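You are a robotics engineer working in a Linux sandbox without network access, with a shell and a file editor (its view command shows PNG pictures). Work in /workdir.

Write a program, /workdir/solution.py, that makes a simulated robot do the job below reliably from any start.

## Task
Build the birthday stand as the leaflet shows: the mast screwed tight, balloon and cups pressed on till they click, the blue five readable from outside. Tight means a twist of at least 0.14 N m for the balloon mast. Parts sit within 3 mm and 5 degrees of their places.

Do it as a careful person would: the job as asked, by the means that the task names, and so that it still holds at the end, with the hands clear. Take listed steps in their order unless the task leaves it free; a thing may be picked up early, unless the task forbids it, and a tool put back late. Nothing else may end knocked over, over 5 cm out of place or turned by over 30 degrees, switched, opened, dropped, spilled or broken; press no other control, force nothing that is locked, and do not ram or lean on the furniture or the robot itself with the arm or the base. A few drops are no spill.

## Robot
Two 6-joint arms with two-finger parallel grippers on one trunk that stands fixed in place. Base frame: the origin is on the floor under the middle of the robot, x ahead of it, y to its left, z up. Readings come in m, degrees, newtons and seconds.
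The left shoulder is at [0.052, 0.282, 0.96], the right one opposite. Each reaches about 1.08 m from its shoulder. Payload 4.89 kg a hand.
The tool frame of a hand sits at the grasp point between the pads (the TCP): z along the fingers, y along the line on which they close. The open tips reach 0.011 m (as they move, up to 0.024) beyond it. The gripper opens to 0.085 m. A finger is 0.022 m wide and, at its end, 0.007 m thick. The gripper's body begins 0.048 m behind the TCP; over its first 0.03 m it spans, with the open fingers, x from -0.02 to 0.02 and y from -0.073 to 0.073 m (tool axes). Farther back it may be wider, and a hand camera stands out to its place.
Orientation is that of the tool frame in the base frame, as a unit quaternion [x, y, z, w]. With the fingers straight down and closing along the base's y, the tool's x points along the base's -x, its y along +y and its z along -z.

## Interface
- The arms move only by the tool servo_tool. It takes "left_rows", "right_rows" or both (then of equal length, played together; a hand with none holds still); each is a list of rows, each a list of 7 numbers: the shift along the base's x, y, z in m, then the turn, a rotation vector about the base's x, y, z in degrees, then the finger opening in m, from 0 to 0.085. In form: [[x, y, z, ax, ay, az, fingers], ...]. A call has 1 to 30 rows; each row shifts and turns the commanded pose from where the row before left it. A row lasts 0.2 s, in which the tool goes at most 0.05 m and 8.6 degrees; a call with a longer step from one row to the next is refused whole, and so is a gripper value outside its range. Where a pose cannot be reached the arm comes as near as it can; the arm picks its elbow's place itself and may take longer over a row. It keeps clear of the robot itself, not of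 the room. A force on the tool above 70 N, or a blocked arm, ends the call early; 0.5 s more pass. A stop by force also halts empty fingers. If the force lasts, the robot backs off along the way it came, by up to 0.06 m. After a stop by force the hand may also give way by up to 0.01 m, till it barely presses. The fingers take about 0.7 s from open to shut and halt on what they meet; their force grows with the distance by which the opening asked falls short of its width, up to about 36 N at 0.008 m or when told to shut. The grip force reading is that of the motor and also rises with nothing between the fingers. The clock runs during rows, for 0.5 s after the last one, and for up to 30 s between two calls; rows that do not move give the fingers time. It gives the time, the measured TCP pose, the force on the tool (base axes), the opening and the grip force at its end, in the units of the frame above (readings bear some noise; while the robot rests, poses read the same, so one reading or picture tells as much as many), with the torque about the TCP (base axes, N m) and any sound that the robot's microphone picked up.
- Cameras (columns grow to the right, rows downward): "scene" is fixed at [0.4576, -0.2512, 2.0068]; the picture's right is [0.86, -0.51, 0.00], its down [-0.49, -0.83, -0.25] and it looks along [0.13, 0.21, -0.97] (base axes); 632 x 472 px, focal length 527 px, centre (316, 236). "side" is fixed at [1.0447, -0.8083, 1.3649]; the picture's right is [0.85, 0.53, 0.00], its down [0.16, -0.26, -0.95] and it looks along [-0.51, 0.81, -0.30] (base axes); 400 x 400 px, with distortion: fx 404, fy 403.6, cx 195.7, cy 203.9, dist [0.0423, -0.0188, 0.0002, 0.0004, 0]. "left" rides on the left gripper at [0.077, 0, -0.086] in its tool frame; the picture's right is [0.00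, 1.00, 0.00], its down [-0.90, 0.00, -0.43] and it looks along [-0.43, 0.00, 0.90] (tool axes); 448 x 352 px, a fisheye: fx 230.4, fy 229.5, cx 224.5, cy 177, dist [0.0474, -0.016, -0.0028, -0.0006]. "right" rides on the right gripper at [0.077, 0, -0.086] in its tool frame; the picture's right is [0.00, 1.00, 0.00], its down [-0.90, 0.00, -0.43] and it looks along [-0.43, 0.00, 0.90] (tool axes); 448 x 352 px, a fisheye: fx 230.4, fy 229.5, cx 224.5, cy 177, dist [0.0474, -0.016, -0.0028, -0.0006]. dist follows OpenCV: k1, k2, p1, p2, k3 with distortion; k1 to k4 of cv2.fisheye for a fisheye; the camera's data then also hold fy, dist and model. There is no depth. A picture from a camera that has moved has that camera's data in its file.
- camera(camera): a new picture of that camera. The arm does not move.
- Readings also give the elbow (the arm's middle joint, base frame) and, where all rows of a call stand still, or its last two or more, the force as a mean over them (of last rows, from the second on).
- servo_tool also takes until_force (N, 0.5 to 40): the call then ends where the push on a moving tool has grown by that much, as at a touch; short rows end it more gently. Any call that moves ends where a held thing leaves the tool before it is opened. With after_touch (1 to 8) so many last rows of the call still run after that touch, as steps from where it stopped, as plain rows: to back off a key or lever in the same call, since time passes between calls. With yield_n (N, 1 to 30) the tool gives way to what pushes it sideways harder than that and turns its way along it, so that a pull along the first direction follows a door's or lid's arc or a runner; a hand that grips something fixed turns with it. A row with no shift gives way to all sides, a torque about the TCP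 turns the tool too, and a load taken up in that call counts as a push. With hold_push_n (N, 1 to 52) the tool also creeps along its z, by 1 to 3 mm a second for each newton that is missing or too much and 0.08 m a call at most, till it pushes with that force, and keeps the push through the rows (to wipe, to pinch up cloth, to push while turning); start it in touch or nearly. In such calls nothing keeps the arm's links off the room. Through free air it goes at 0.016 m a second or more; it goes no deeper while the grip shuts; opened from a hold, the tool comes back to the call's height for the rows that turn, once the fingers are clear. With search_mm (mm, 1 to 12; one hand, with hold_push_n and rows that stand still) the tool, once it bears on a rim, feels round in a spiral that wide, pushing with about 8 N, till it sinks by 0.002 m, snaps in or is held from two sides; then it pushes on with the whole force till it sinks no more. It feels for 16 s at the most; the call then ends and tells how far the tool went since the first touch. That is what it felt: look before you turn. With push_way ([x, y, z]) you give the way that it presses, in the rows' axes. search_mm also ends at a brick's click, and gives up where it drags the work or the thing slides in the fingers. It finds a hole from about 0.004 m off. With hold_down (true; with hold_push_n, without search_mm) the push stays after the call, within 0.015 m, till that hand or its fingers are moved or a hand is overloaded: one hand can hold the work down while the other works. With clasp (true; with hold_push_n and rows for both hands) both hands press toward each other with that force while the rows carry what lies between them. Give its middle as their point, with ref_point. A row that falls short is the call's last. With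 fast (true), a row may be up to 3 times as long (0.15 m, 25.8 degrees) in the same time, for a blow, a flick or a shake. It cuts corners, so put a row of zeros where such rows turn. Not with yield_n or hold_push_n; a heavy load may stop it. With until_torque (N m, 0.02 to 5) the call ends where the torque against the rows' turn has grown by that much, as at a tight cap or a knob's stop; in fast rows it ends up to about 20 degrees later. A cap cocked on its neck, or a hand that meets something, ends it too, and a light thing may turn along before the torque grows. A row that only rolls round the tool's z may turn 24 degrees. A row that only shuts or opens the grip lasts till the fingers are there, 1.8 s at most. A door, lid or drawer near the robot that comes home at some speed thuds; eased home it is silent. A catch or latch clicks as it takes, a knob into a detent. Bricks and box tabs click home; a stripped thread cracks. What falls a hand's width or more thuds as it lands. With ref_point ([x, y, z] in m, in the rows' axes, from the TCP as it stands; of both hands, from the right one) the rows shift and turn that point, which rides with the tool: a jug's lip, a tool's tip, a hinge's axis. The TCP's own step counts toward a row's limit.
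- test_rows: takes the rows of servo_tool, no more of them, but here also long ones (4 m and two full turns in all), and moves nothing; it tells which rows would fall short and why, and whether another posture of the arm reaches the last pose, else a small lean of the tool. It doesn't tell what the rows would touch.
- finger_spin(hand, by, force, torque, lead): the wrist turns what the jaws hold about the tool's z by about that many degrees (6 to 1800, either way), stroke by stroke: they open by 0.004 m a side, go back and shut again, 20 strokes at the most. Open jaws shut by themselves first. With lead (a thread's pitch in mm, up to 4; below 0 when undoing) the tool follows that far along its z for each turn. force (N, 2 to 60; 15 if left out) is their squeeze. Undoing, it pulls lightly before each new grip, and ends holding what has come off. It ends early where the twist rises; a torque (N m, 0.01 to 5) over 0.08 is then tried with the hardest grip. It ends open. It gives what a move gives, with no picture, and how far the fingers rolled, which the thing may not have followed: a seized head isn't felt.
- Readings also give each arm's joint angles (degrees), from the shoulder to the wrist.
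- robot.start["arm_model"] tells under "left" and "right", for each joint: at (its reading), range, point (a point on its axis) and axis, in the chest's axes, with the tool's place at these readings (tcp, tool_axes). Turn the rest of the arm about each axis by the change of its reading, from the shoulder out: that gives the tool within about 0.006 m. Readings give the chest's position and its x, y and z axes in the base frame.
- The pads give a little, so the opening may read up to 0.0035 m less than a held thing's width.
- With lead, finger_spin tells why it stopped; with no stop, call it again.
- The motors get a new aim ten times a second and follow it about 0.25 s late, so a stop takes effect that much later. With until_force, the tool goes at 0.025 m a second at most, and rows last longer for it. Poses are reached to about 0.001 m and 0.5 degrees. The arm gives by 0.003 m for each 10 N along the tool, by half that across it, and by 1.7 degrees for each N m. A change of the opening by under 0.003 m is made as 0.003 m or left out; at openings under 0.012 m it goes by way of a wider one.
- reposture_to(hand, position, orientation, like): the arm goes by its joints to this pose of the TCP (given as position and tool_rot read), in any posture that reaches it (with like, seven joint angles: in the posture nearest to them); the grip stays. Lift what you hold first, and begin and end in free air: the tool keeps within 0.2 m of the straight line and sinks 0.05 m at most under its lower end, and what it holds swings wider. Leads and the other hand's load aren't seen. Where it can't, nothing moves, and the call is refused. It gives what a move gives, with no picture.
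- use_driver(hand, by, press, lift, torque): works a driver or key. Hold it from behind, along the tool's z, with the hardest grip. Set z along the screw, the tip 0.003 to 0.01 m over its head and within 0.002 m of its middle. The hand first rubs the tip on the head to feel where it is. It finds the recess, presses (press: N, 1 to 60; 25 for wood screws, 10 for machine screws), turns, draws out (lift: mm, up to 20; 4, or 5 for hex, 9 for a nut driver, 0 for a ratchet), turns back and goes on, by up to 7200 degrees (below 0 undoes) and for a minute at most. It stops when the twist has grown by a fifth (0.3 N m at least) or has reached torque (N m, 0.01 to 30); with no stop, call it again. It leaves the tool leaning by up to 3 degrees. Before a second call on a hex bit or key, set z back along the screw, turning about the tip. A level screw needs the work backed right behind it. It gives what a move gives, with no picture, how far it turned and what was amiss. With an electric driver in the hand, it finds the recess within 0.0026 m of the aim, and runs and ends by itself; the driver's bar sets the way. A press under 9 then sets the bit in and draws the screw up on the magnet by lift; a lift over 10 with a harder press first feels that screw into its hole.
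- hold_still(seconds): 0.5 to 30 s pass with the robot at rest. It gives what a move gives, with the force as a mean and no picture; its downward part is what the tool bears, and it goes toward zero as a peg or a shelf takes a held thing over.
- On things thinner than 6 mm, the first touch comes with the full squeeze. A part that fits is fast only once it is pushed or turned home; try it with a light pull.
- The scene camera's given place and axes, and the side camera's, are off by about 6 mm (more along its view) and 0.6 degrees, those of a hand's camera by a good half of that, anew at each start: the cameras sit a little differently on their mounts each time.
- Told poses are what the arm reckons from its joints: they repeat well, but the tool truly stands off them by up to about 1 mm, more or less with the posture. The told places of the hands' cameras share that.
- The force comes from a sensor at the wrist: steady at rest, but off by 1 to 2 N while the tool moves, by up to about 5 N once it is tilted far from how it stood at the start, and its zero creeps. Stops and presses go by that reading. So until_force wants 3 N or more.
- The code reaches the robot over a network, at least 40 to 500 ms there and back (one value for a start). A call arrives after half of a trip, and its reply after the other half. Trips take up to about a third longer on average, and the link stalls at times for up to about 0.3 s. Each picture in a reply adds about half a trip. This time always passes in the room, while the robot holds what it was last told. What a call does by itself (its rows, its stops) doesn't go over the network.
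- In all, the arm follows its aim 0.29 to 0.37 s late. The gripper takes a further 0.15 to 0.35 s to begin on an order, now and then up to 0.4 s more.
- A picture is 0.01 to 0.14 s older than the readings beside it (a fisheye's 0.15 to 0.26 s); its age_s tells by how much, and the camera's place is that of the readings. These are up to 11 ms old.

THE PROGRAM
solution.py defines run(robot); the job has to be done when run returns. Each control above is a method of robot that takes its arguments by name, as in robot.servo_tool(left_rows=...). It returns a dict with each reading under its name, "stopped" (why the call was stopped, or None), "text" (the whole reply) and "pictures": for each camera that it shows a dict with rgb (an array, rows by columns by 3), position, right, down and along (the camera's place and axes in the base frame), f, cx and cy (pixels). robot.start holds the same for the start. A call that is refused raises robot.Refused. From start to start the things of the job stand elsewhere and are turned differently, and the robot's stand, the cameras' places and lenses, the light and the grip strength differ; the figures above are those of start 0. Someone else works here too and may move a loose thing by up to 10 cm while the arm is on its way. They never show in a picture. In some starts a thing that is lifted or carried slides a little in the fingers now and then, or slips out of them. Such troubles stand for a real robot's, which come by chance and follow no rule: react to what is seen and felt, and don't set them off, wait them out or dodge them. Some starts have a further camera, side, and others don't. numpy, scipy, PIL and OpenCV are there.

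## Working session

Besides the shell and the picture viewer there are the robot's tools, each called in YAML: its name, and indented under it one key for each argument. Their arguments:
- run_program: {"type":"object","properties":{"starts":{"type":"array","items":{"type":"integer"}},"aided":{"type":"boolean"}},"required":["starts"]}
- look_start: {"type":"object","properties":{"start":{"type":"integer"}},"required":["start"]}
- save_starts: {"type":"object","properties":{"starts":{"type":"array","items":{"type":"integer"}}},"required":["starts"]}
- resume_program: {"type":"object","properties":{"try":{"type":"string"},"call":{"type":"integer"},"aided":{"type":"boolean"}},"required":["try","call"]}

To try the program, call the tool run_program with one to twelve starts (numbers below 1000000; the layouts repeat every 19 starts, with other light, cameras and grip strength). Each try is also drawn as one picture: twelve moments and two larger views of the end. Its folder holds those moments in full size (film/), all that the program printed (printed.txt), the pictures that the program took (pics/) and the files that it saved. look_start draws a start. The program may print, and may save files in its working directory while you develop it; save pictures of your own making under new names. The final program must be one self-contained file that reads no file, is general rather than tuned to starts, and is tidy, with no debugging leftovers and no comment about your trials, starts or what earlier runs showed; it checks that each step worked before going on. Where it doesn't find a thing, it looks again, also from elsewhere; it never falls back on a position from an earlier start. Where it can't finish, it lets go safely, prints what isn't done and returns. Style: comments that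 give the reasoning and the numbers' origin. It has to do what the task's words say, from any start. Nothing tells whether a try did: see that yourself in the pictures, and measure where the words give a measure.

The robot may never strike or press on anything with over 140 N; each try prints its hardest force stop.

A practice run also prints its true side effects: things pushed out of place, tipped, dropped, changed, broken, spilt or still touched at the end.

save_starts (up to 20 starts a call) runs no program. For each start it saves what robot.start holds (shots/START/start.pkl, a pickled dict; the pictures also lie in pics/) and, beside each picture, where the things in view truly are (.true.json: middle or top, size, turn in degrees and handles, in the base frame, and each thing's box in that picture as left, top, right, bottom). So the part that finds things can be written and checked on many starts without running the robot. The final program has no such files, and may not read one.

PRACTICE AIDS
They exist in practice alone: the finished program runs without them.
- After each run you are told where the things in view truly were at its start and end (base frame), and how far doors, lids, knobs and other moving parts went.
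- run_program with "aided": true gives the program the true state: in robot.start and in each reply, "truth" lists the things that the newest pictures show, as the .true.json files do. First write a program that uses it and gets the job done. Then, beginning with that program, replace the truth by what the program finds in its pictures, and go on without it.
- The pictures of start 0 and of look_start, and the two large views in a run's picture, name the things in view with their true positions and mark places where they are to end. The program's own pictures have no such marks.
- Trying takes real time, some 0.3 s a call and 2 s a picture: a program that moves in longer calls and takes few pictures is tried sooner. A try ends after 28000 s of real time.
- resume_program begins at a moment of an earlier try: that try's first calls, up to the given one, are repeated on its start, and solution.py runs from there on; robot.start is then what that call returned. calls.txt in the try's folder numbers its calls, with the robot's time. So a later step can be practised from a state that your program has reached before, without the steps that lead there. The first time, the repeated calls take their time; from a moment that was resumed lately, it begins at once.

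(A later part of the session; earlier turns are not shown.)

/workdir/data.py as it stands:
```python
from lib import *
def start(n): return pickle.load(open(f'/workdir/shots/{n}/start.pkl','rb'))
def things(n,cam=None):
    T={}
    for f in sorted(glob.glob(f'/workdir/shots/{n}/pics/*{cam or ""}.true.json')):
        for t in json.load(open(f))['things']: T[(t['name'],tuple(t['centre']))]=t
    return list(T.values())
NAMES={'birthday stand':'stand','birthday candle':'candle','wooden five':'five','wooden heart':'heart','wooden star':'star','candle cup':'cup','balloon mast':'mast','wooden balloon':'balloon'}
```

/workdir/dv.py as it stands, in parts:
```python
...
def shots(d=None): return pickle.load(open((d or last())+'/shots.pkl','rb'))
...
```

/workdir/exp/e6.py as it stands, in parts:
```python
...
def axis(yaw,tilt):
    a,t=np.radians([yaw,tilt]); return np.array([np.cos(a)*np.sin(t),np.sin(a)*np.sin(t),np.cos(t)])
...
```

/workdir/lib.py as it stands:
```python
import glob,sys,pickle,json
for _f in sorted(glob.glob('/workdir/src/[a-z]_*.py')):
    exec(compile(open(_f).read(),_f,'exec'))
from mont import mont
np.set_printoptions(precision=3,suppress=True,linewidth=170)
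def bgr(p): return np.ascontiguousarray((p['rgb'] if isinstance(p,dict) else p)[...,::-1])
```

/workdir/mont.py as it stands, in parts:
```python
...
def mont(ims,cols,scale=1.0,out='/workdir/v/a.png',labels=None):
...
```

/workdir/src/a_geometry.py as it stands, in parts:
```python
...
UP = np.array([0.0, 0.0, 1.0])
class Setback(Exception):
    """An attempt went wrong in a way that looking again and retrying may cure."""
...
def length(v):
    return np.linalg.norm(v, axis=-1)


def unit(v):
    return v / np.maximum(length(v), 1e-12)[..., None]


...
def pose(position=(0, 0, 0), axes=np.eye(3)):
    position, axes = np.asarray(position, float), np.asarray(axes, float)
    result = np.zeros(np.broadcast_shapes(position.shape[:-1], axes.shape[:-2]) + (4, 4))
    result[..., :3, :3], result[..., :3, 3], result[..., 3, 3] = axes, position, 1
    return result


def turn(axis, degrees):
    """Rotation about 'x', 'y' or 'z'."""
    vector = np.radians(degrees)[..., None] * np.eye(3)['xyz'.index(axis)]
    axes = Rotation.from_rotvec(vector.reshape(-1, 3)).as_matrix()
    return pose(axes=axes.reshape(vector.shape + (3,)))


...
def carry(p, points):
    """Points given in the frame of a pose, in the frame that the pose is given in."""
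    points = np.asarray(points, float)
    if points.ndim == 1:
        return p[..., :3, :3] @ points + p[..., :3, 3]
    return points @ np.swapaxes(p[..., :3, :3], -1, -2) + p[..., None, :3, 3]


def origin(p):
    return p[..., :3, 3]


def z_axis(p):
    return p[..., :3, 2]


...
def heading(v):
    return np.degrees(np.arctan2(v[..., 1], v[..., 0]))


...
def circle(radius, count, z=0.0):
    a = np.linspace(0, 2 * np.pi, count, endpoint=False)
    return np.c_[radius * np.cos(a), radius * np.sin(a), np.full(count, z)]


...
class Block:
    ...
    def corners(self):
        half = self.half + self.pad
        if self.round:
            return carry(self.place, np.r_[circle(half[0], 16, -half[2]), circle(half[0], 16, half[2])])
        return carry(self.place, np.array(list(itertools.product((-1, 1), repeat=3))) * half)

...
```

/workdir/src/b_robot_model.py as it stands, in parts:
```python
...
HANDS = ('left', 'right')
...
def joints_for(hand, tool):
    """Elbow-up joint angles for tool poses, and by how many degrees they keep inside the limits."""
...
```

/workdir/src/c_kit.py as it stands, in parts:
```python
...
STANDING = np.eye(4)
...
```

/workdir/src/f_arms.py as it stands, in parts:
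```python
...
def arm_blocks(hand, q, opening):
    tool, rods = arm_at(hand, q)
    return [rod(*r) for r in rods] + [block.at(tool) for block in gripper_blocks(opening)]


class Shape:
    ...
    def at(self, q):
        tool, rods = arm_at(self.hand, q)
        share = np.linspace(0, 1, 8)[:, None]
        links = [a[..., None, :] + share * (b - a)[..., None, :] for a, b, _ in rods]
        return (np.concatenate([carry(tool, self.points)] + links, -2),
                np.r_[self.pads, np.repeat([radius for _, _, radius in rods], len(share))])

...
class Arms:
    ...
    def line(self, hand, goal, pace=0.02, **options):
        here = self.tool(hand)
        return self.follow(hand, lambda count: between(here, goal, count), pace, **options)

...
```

View /workdir/v/a.png

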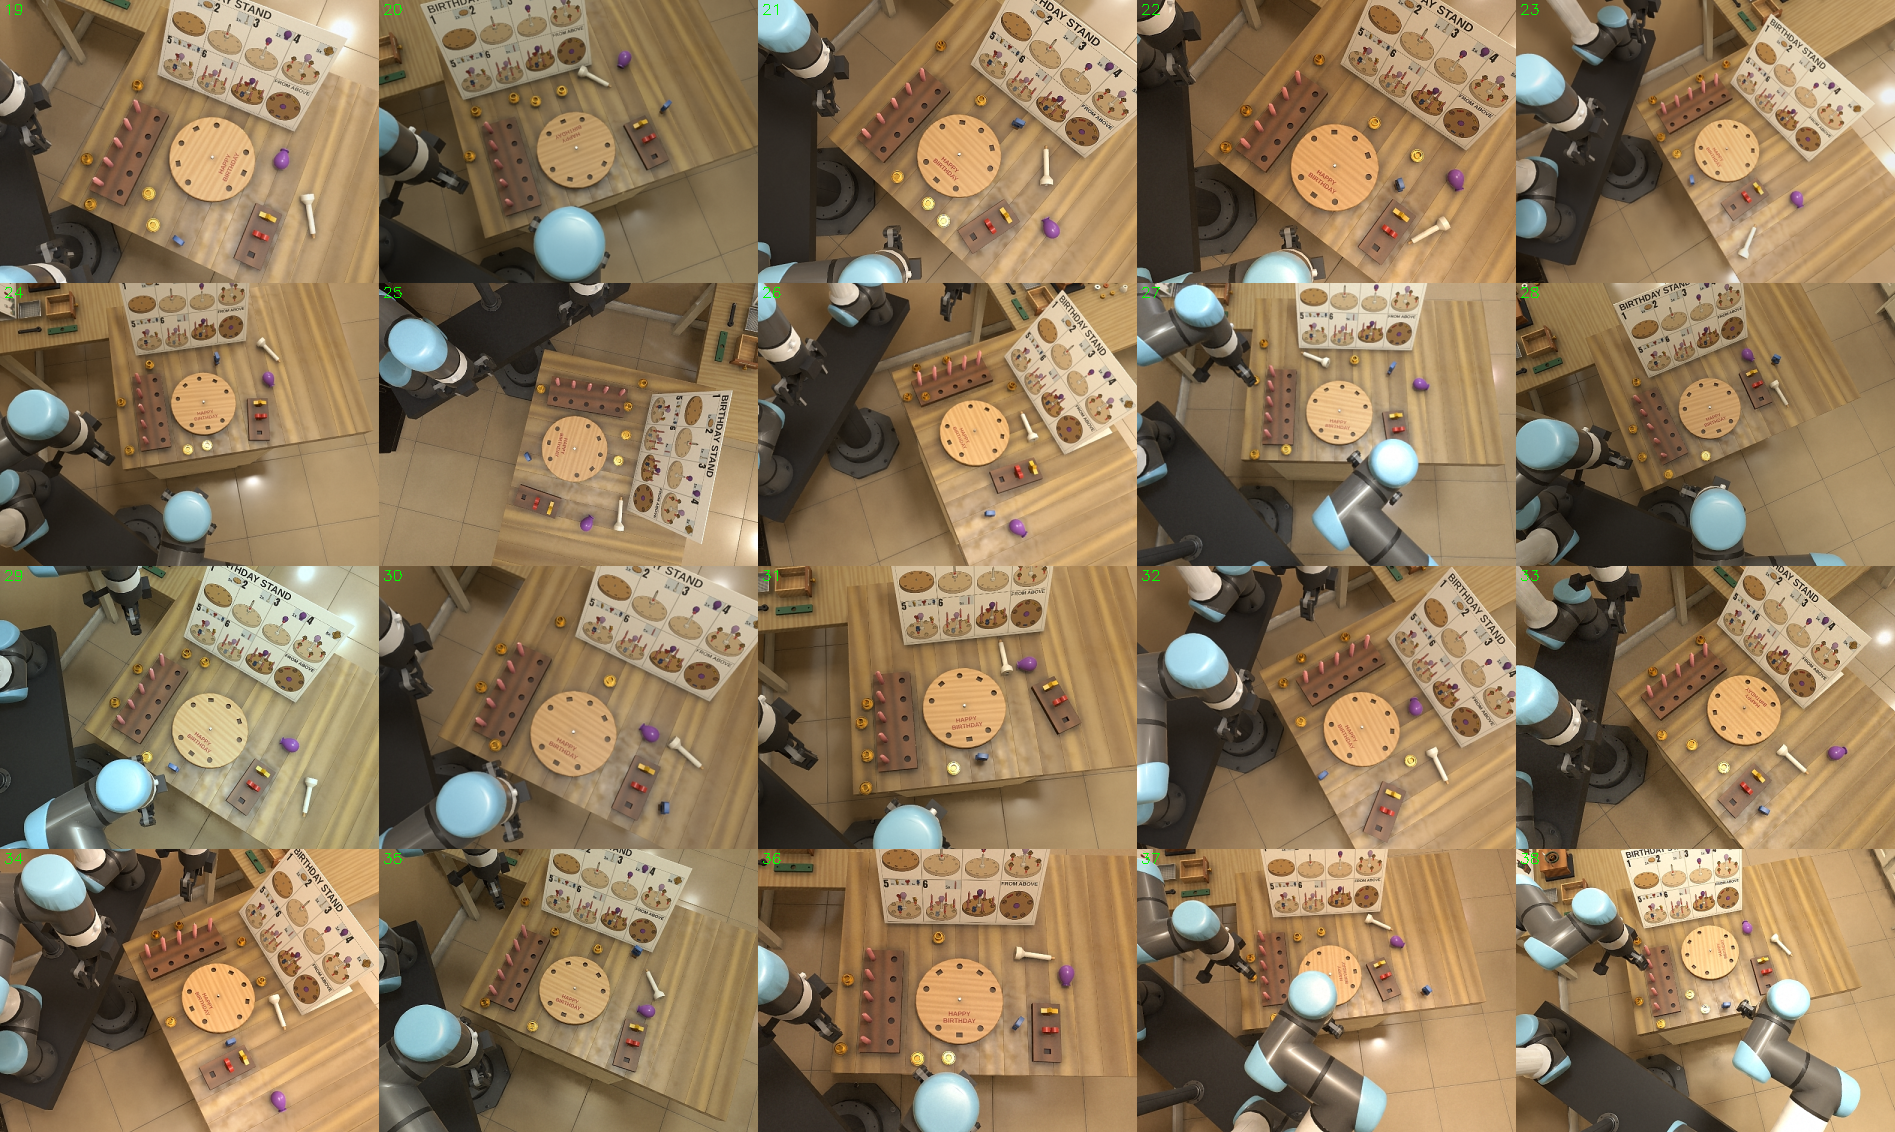

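```bash
cd /workdir && cat > src/d_view.py <<'E'

# ---------------------------------------------------------------------------------------------
# Pictures
# ---------------------------------------------------------------------------------------------

def sample(image, pixels):
    """The image at the pixels (column, row), interpolated."""
    flat = np.asarray(pixels, np.float32).reshape(-1, pixels.shape[-2], 2)
    values = cv2.remap(image, flat, None, cv2.INTER_LINEAR, borderMode=cv2.BORDER_REPLICATE)
    return values.reshape(pixels.shape[:-1] + image.shape[2:])


def blur(image, sigma):
    return cv2.GaussianBlur(image, (0, 0), sigma)


def ramp(value, none, full):
    """0 where the value is at `none` or short of it, 1 at `full` or beyond."""
    return np.clip((value - none) / (full - none), 0, 1)


def paint(canvas, outlines, corner=(0, 0), zoom=1):
    """Fills the convex hull of each set of pixels; the canvas starts at `corner` of the picture."""
    for pixels in outlines:
        fine = np.clip((pixels - corner + 0.5) * zoom - 0.5, -2e4, 2e4) * 16
        cv2.fillConvexPoly(canvas, cv2.convexHull(fine.round().astype(np.int32)), 1, shift=4)
    return canvas


class View:
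    """A picture with its camera. `trim` corrects the told pose; `wood` is the stand's colour in it."""

    def __init__(self, picture, trim=np.eye(4), wood=None):
        axes = np.array([picture['right'], picture['down'], picture['along']]).T
        self.told = pose(picture['position'], Rotation.from_matrix(axes).as_matrix())
        self.pose = self.told @ trim
        self.focal = np.array([picture['f'], picture.get('fy', picture['f'])])
        self.centre = np.array([picture['cx'], picture['cy']])
        self.fisheye = picture['dist'] if picture.get('model') == 'fisheye' else None
        self.rgb = picture['rgb'].astype(np.float32)
        self.size = self.rgb.shape[:2]
        # In logarithms, shade and a camera's colour cast are both mere offsets.
        self.log = np.log(self.rgb + 8)
        self.wood = wood
        self.hidden = np.zeros(self.size, np.uint8)
        self.shown = {}
        if self.fisheye is not None:                        # the lens leaves the corners black
            rows, columns = np.indices(self.size)
            self.hidden[np.hypot(columns - self.centre[0], rows - self.centre[1]) > 245] = 1

    def bend(self, off_axis):
        """Fisheye: distance from the picture's centre, in focal lengths, for an angle off the axis."""
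        return off_axis * np.polyval([*self.fisheye[::-1], 1], off_axis ** 2)

    def project(self, points):
        local = (points - origin(self.pose)) @ self.pose[:3, :3]
        if self.fisheye is None:
            return local[..., :2] / np.maximum(local[..., 2:], 1e-3) * self.focal + self.centre
        off_axis = np.minimum(np.arctan2(length(local[..., :2]), local[..., 2]), 1.5)
        return unit(local[..., :2]) * self.bend(off_axis)[..., None] * self.focal + self.centre

    def rays(self, pixels):
        flat = (np.asarray(pixels, float) - self.centre) / self.focal
        if self.fisheye is None:
            off_axis = np.arctan(length(flat))
        else:
            table = np.linspace(0, 1.4, 300)
            off_axis = np.interp(length(flat), self.bend(table), table)
        local = np.concatenate([unit(flat) * np.sin(off_axis)[..., None], np.cos(off_axis)[..., None]], -1)
        return local @ self.pose[:3, :3].T

    def on_level(self, pixels, z):
        """Where the rays meet a level plane; far away for those that never do."""
        rays, eye = self.rays(pixels), origin(self.pose)
        return eye + rays * ((z - eye[2]) / np.minimum(rays[..., 2], -1e-3))[..., None]

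    def scale(self, point):
        """Pixels per metre at a point."""
        return self.focal[0] / length(point - origin(self.pose))

    def open_at(self, pixels, hidden=None):
        """Which pixels are inside the picture and not hidden."""
        inside = ((pixels > 1) & (pixels < np.array(self.size[::-1]) - 2)).all(-1)
        column, row = np.moveaxis(np.where(inside[..., None], pixels, 0).round().astype(int), -1, 0)
        return inside & ((self.hidden if hidden is None else hidden)[row, column] == 0)

    def cover(self, solids, canvas=None):
        """Paints convex solids, given by their points, as hidden."""
        ahead = [p for p in solids if ((p - origin(self.pose)) @ z_axis(self.pose)).min() > 0.01]
        return paint(self.hidden if canvas is None else canvas, [self.project(p) for p in ahead])

    def level_map(self, middle, half, step):
        """Base-frame points of a square level grid, and the pixels that show them."""
        ticks = np.arange(-half, half + step / 2, step)
        points = middle + np.stack(np.broadcast_arrays(ticks[None, :], ticks[:, None], 0), -1)
        return points, self.project(points)

E
cat > /tmp/t2.py <<'E'
import sys; sys.path[:0]=['/workdir']
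from data import *
S=pickle.load(open('runs/004_start0/shots.pkl','rb'))
C=np.array([0.69,0.016,0.996])
for s in S[:8]:
    v=View(s['pic']); p,uv=v.level_map(C,0.06,0.004); print(np.median(sample(v.rgb,uv).reshape(-1,3),0), v.rgb.mean().round())
# scene colour statistics by kind
out={k:[] for k in NAMES.values()}; out['table']=[]
for n in range(59):
    st=start(n); v=View(st['pictures']['scene']); T=things(n,'scene')
    sd=[t for t in things(n) if 'stand' in t['name']][0]
    p,uv=v.level_map(np.r_[sd['centre'][:2],0.996],0.06,0.004); px=sample(v.log,uv).reshape(-1,3)
    px=px[(px[:,0]-px[:,2])>0.2]
    if len(px)<100: continue
    wood=np.median(px,0); out['stand'].append(np.exp(wood)-8)
    for t in T:
        k=NAMES[t['name']]
        if k=='stand': continue
        l,tp,r,b=t['box']; cx,cy=(l+r)//2,(tp+b)//2
        rad={'cup':5,'balloon':5}.get(k,1)
        out[k].append((v.log[cy-rad:cy+rad+1,cx-rad:cx+rad+1].reshape(-1,3)-wood))
    p,uv=v.level_map(np.r_[0.85,-0.2,0.97],0.12,0.01); out['table'].append(sample(v.log,uv).reshape(-1,3)-wood)
print(np.percentile(out['stand'],[0,10,50,90,100],axis=0))
im=np.full((900,1800,3),255,np.uint8)
col={'cup':(0,140,255),'balloon':(200,0,160),'five':(255,0,0),'heart':(0,0,255),'star':(0,200,200),'candle':(180,150,255),'mast':(0,0,0),'table':(0,160,0)}
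for k in ('table','cup','balloon','five','heart','star','candle','mast'):
    x=np.concatenate(out[k]); a,b,l=x[:,0]-x[:,1],x[:,2]-x[:,1],x[:,1]
    print(k,np.percentile(a,[5,50,95]),np.percentile(b,[5,50,95]),np.percentile(l,[5,50,95]))
    i=np.random.permutation(len(a))[:5000]
    for aa,bb,ll in zip(a[i],b[i],l[i]):
        cv2.circle(im,(int(350+aa*350),int(450-bb*300)),1,col[k],-1); cv2.circle(im,(int(1500+ll*350),int(450-bb*300)),1,col[k],-1)
for g in np.arange(-1.5,1.6,0.5):
    cv2.line(im,(0,int(450-g*300)),(1800,int(450-g*300)),(150,150,150),1); cv2.line(im,(int(350+g*350),0),(int(350+g*350),900),(150,150,150),1); cv2.line(im,(int(1500+g*350),0),(int(1500+g*350),900),(150,150,150),1)
cv2.imwrite('v/a.png',cv2.resize(im,None,fx=0.7,fy=0.7,interpolation=cv2.INTER_AREA))
E
python3 /tmp/t2.py
```

```text
[221.646 186.181 132.219] 120.0
[230.479 190.619 134.375] 119.0
[220.48 165.73 104.91] 126.0
[238.75  210.009 155.062] 136.0
[221.026 188.783 137.164] 131.0
[233.    204.406 149.116] 123.0
[197.165 145.066  89.42 ] 120.0
[225.977 167.965 114.322] 141.0
[[165.943 127.661  78.228]
 [203.205 160.235 103.005]
 [226.461 174.908 114.078]
 [248.066 200.431 139.039]
 [254.334 211.38  149.471]]
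table [-0.102 -0.043  0.06 ] [-0.068  0.065  0.234] [-0.639 -0.18   0.034]
cup [-0.207  0.122  0.467] [-1.791 -0.628  0.097] [-1.397 -0.377  0.338]
balloon [0.083 0.281 0.344] [0.705 0.915 0.999] [-0.959 -0.711 -0.272]
five [-0.426 -0.32  -0.228] [0.451 0.554 0.682] [-1.591 -0.286  0.078]
heart [0.594 0.887 1.317] [-0.324  0.088  0.191] [-1.914 -1.202 -0.735]
star [-0.001  0.069  0.383] [-1.832 -1.073 -0.537] [-1.294 -0.228  0.043]
candle [0.244 0.3   0.358] [0.171 0.242 0.315] [-0.777 -0.511 -0.306]
mast [-0.25  -0.169 -0.082] [0.074 0.23  0.318] [-0.388  0.214  0.366]
```

View /workdir/v/a.png

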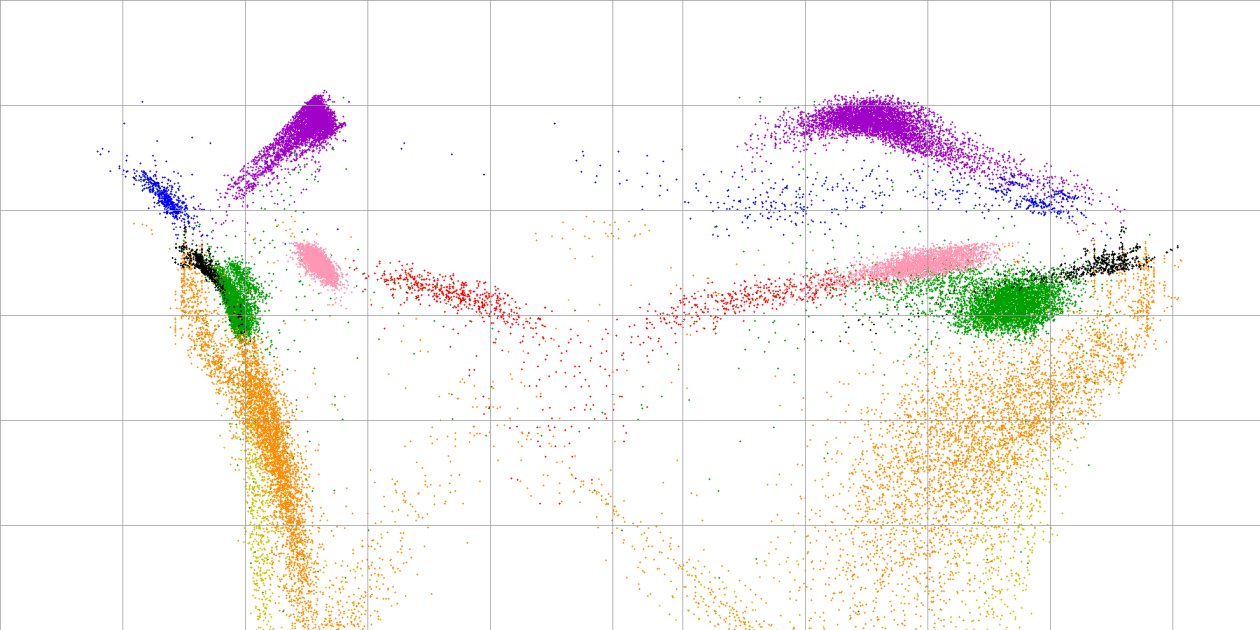

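```bash
cd /workdir && python3 - <<'E'
s=open('src/d_view.py').read()
s=s.replace('''    """A picture with its camera. `trim` corrects the told pose; `wood` is the stand's colour in it."""

    def __init__(self, picture, trim=np.eye(4), wood=None):''','''    """A picture with its camera, whose told pose is corrected by `trim`."""

    def __init__(self, picture, trim=np.eye(4)):''')
s=s.replace('''        self.wood = wood
''','')
s=s.replace('''        ahead = [p for p in solids if ((p - origin(self.pose)) @ z_axis(self.pose)).min() > 0.01]
        return paint(self.hidden if canvas is None else canvas, [self.project(p) for p in ahead])
''','''        ahead = [p[(p - origin(self.pose)) @ z_axis(self.pose) > 0.015] for p in solids]
        return paint(self.hidden if canvas is None else canvas, [self.project(p) for p in ahead if len(p) > 2])
''')
s+='''    def read_colours(self, middle):
        """Fills `shown`: for each kind, how much each pixel looks like it, from 0 to 1.

        Colours count from the bare wood round `middle`, which takes out light and colour cast. The
        bounds lie between the clusters that the parts and the wood form in these coordinates.
        """
        pixels = self.level_map(middle, 0.3, 0.006)[1].reshape(-1, 2)
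        ground = sample(self.log, pixels)[self.open_at(pixels)]
        if len(ground) < 50:
            raise Setback('the camera sees none of the table')
        warm = ground[:, 0] - ground[:, 2]
        ground = ground[(warm >= np.percentile(warm, 30)) & (ground[:, 1] >= np.percentile(ground[:, 1], 30))]
        tint = blur(self.log, 0.6) - np.median(ground, axis=0)
        red, blue, light = tint[..., 0] - tint[..., 1], tint[..., 2] - tint[..., 1], tint[..., 1]
        # Sheen whitens whole patches of the table, so pale things are also told from what is round them.
        window = int(np.clip(0.04 * self.scale(middle), 10, 60)) * 2 + 1
        local = blur(self.log, 0.6) - np.log(cv2.medianBlur(self.rgb.astype(np.uint8), window) + np.float32(8))
        yellow = ramp(np.maximum(blue, local[..., 2] - local[..., 1] - 0.1), -0.15, -0.4)
        glint = ramp(np.minimum(light, local[..., 1]), 0.12, 0.28) * ramp(red, 0.0, -0.06)
        self.shown = {
            'balloon': ramp(blue, 0.3, 0.55) * ramp(red, -0.12, 0.05),
            'five': ramp(blue - red, 0.4, 0.65) * ramp(red, -0.02, -0.14),
            'heart': ramp(red, 0.35, 0.6) * ramp(blue, -0.8, -0.5),
            'candle': ramp(red, 0.15, 0.27) * ramp(red, 0.7, 0.5) * ramp(blue, -0.02, 0.08) * ramp(blue, 0.55, 0.4)
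            * ramp(light, -0.85, -0.55),
            'star': yellow * ramp(light, -1.3, -0.8),
            'cup': np.maximum(yellow, glint * ramp(blue, 0.22, 0.12)),
            'mast': ramp(np.minimum(light + blue, local[..., 2]), 0.08, 0.3) * ramp(blue, 0.0, 0.1) * ramp(blue, 0.55, 0.4),
            'leaflet': ramp(light + blue, 0.0, 0.2) * ramp(blue, 0.05, 0.15),
            'rack': ramp(red - 0.3 * light, 0.14, 0.24) * ramp(light, -0.1, -0.3) * ramp(blue, -0.2, -0.05),
            'hole': ramp(local[..., 1], -0.1, -0.5),
            'mark': ramp(length(local), 0.2, 0.7)}

'''
open('src/d_view.py','w').write(s)
E
cat >> data.py <<'E'
def standof(n):
    t=[t for t in things(n) if 'stand' in t['name']][0]
    return pose(np.r_[t['centre'][:2],0.996])@turn('z',t['yaw'])
def startview(n,cam='scene'):
    st=start(n); v=View(st['pictures'][cam])
    for h in HANDS:
        T=pose(st[h+'_position'],Rotation.from_quat(st[h+'_tool_rot']).as_matrix())
        v.cover([b.at(STANDING,0.008 if cam=='scene' else 0.003).corners() for b in arm_blocks(h,joints_for(h,T)[0],0.085)[(6 if cam==h else 0):]])
    return v
def evid(v,names):
    pal={'balloon':(255,0,200),'five':(255,120,0),'heart':(0,0,255),'candle':(200,170,255),'star':(0,255,0),'cup':(0,160,255),'mast':(255,255,255),'leaflet':(120,120,120),'rack':(40,70,130),'hole':(255,255,0),'mark':(255,255,255)}
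    im=np.zeros(v.size+(3,),np.float32)
    for k in names: e=v.shown[k][...,None]; im=im*(1-e)+e*pal[k]
    im[v.hidden>0]=im[v.hidden>0]*0.3+(0,50,0)
    return im.astype(np.uint8)
E
cat > /tmp/t3.py <<'E'
import sys; sys.path[:0]=['/workdir']
from data import *
ims=[]
for n in (0,21,29,38,34,20):
    v=startview(n); v.read_colours(origin(standof(n))-0.026*UP)
    ims+=[bgr(v.rgb.astype(np.uint8)),evid(v,['leaflet','rack','balloon','five','heart','candle','mast','cup'])]
mont(ims,4,0.75)
E
python3 /tmp/t3.py
```

```text
(no output)
```

View /workdir/v/a.png

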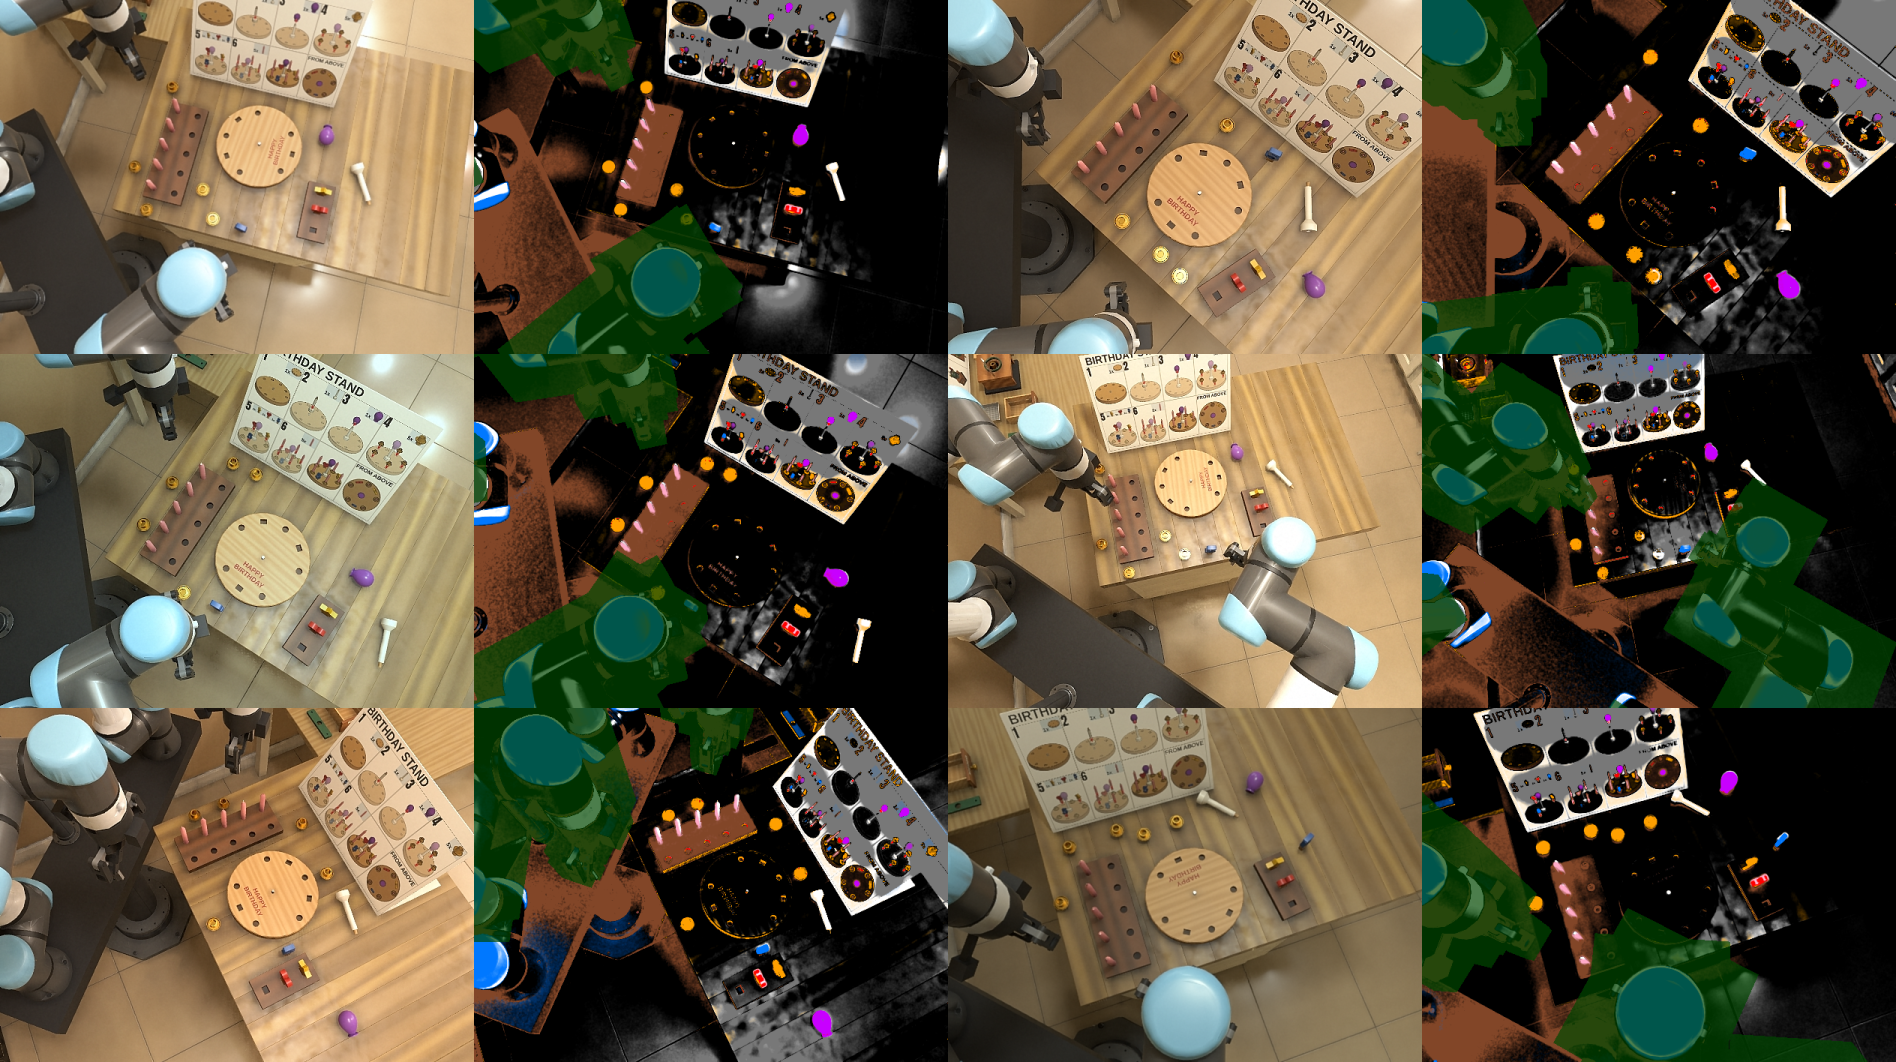

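```bash
cd /workdir && cat > /tmp/t4.py <<'E'
import sys; sys.path[:0]=['/workdir']
from data import *
im=np.full((700,1500,3),255,np.uint8); rng=np.random.default_rng(0)
for n in range(59):
    v=startview(n); S=standof(n); T=things(n); mid=origin(S)-0.026*UP
    pixels = v.level_map(mid, 0.3, 0.006)[1].reshape(-1, 2); ground = sample(v.log, pixels)[v.open_at(pixels)]
    warm = ground[:, 0] - ground[:, 2]; ground = ground[(warm >= np.percentile(warm, 30)) & (ground[:, 1] >= np.percentile(ground[:, 1], 30))]
    tint=blur(v.log,1.0)-np.median(ground,0)
    h=[t for t in T if 'heart' in t['name']][0]; s=[t for t in T if 'star' in t['name']][0]
    d=np.subtract(s['centre'],h['centre']); F=pose(np.r_[h['centre'][:2],0.989])@turn('z',heading(d))
    def put(P,c):
        uv=v.project(P); x=sample(tint,uv)[v.open_at(uv)]
        for r,g,b in x: cv2.circle(im,(int(300+(r-g)*1000),int(450-(b-g)*1000)),1,c,-1); cv2.circle(im,(int(1300+g*400),int(450-(r-g+0.35*(b-g))*1000)),1,c,-1)
    put(carry(F,np.c_[rng.uniform(-0.06,-0.025,20),rng.choice([-0.018,0.018],20),np.zeros(20)]),(0,0,200))
    put(carry(F,np.c_[rng.uniform(-0.06,0.06,40),rng.choice([-0.06,0.06],40),np.full(40,-0.019)]),(0,160,0))
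    put(carry(S,np.c_[rng.uniform(-0.05,0.05,20),rng.uniform(0.015,0.05,20),np.zeros(20)]),(200,100,0))
    c=np.array([t['centre'] for t in T if t['name']=='birthday candle']); F=pose(np.r_[c.mean(0)[:2],0.989])@turn('z',heading(c[-1]-c[0]))
    put(carry(F,np.c_[rng.uniform(-0.1,0.1,20),rng.uniform(-0.035,-0.025,20),np.zeros(20)]),(0,0,0))
for g in np.arange(-0.4,0.5,0.1):
    cv2.line(im,(0,int(450-g*1000)),(1500,int(450-g*1000)),(150,150,150),1+(abs(g)<0.01)); cv2.line(im,(int(300+g*1000),0),(int(300+g*1000),900),(150,150,150),1+(abs(g)<0.01))
for g in (-1,-0.5,0): cv2.line(im,(int(1300+g*400),0),(int(1300+g*400),900),(150,150,150),1)
cv2.imwrite('v/a.png',cv2.resize(im,None,fx=0.7,fy=0.7,interpolation=cv2.INTER_AREA))
E
python3 /tmp/t4.py
```

```text
(no output)
```

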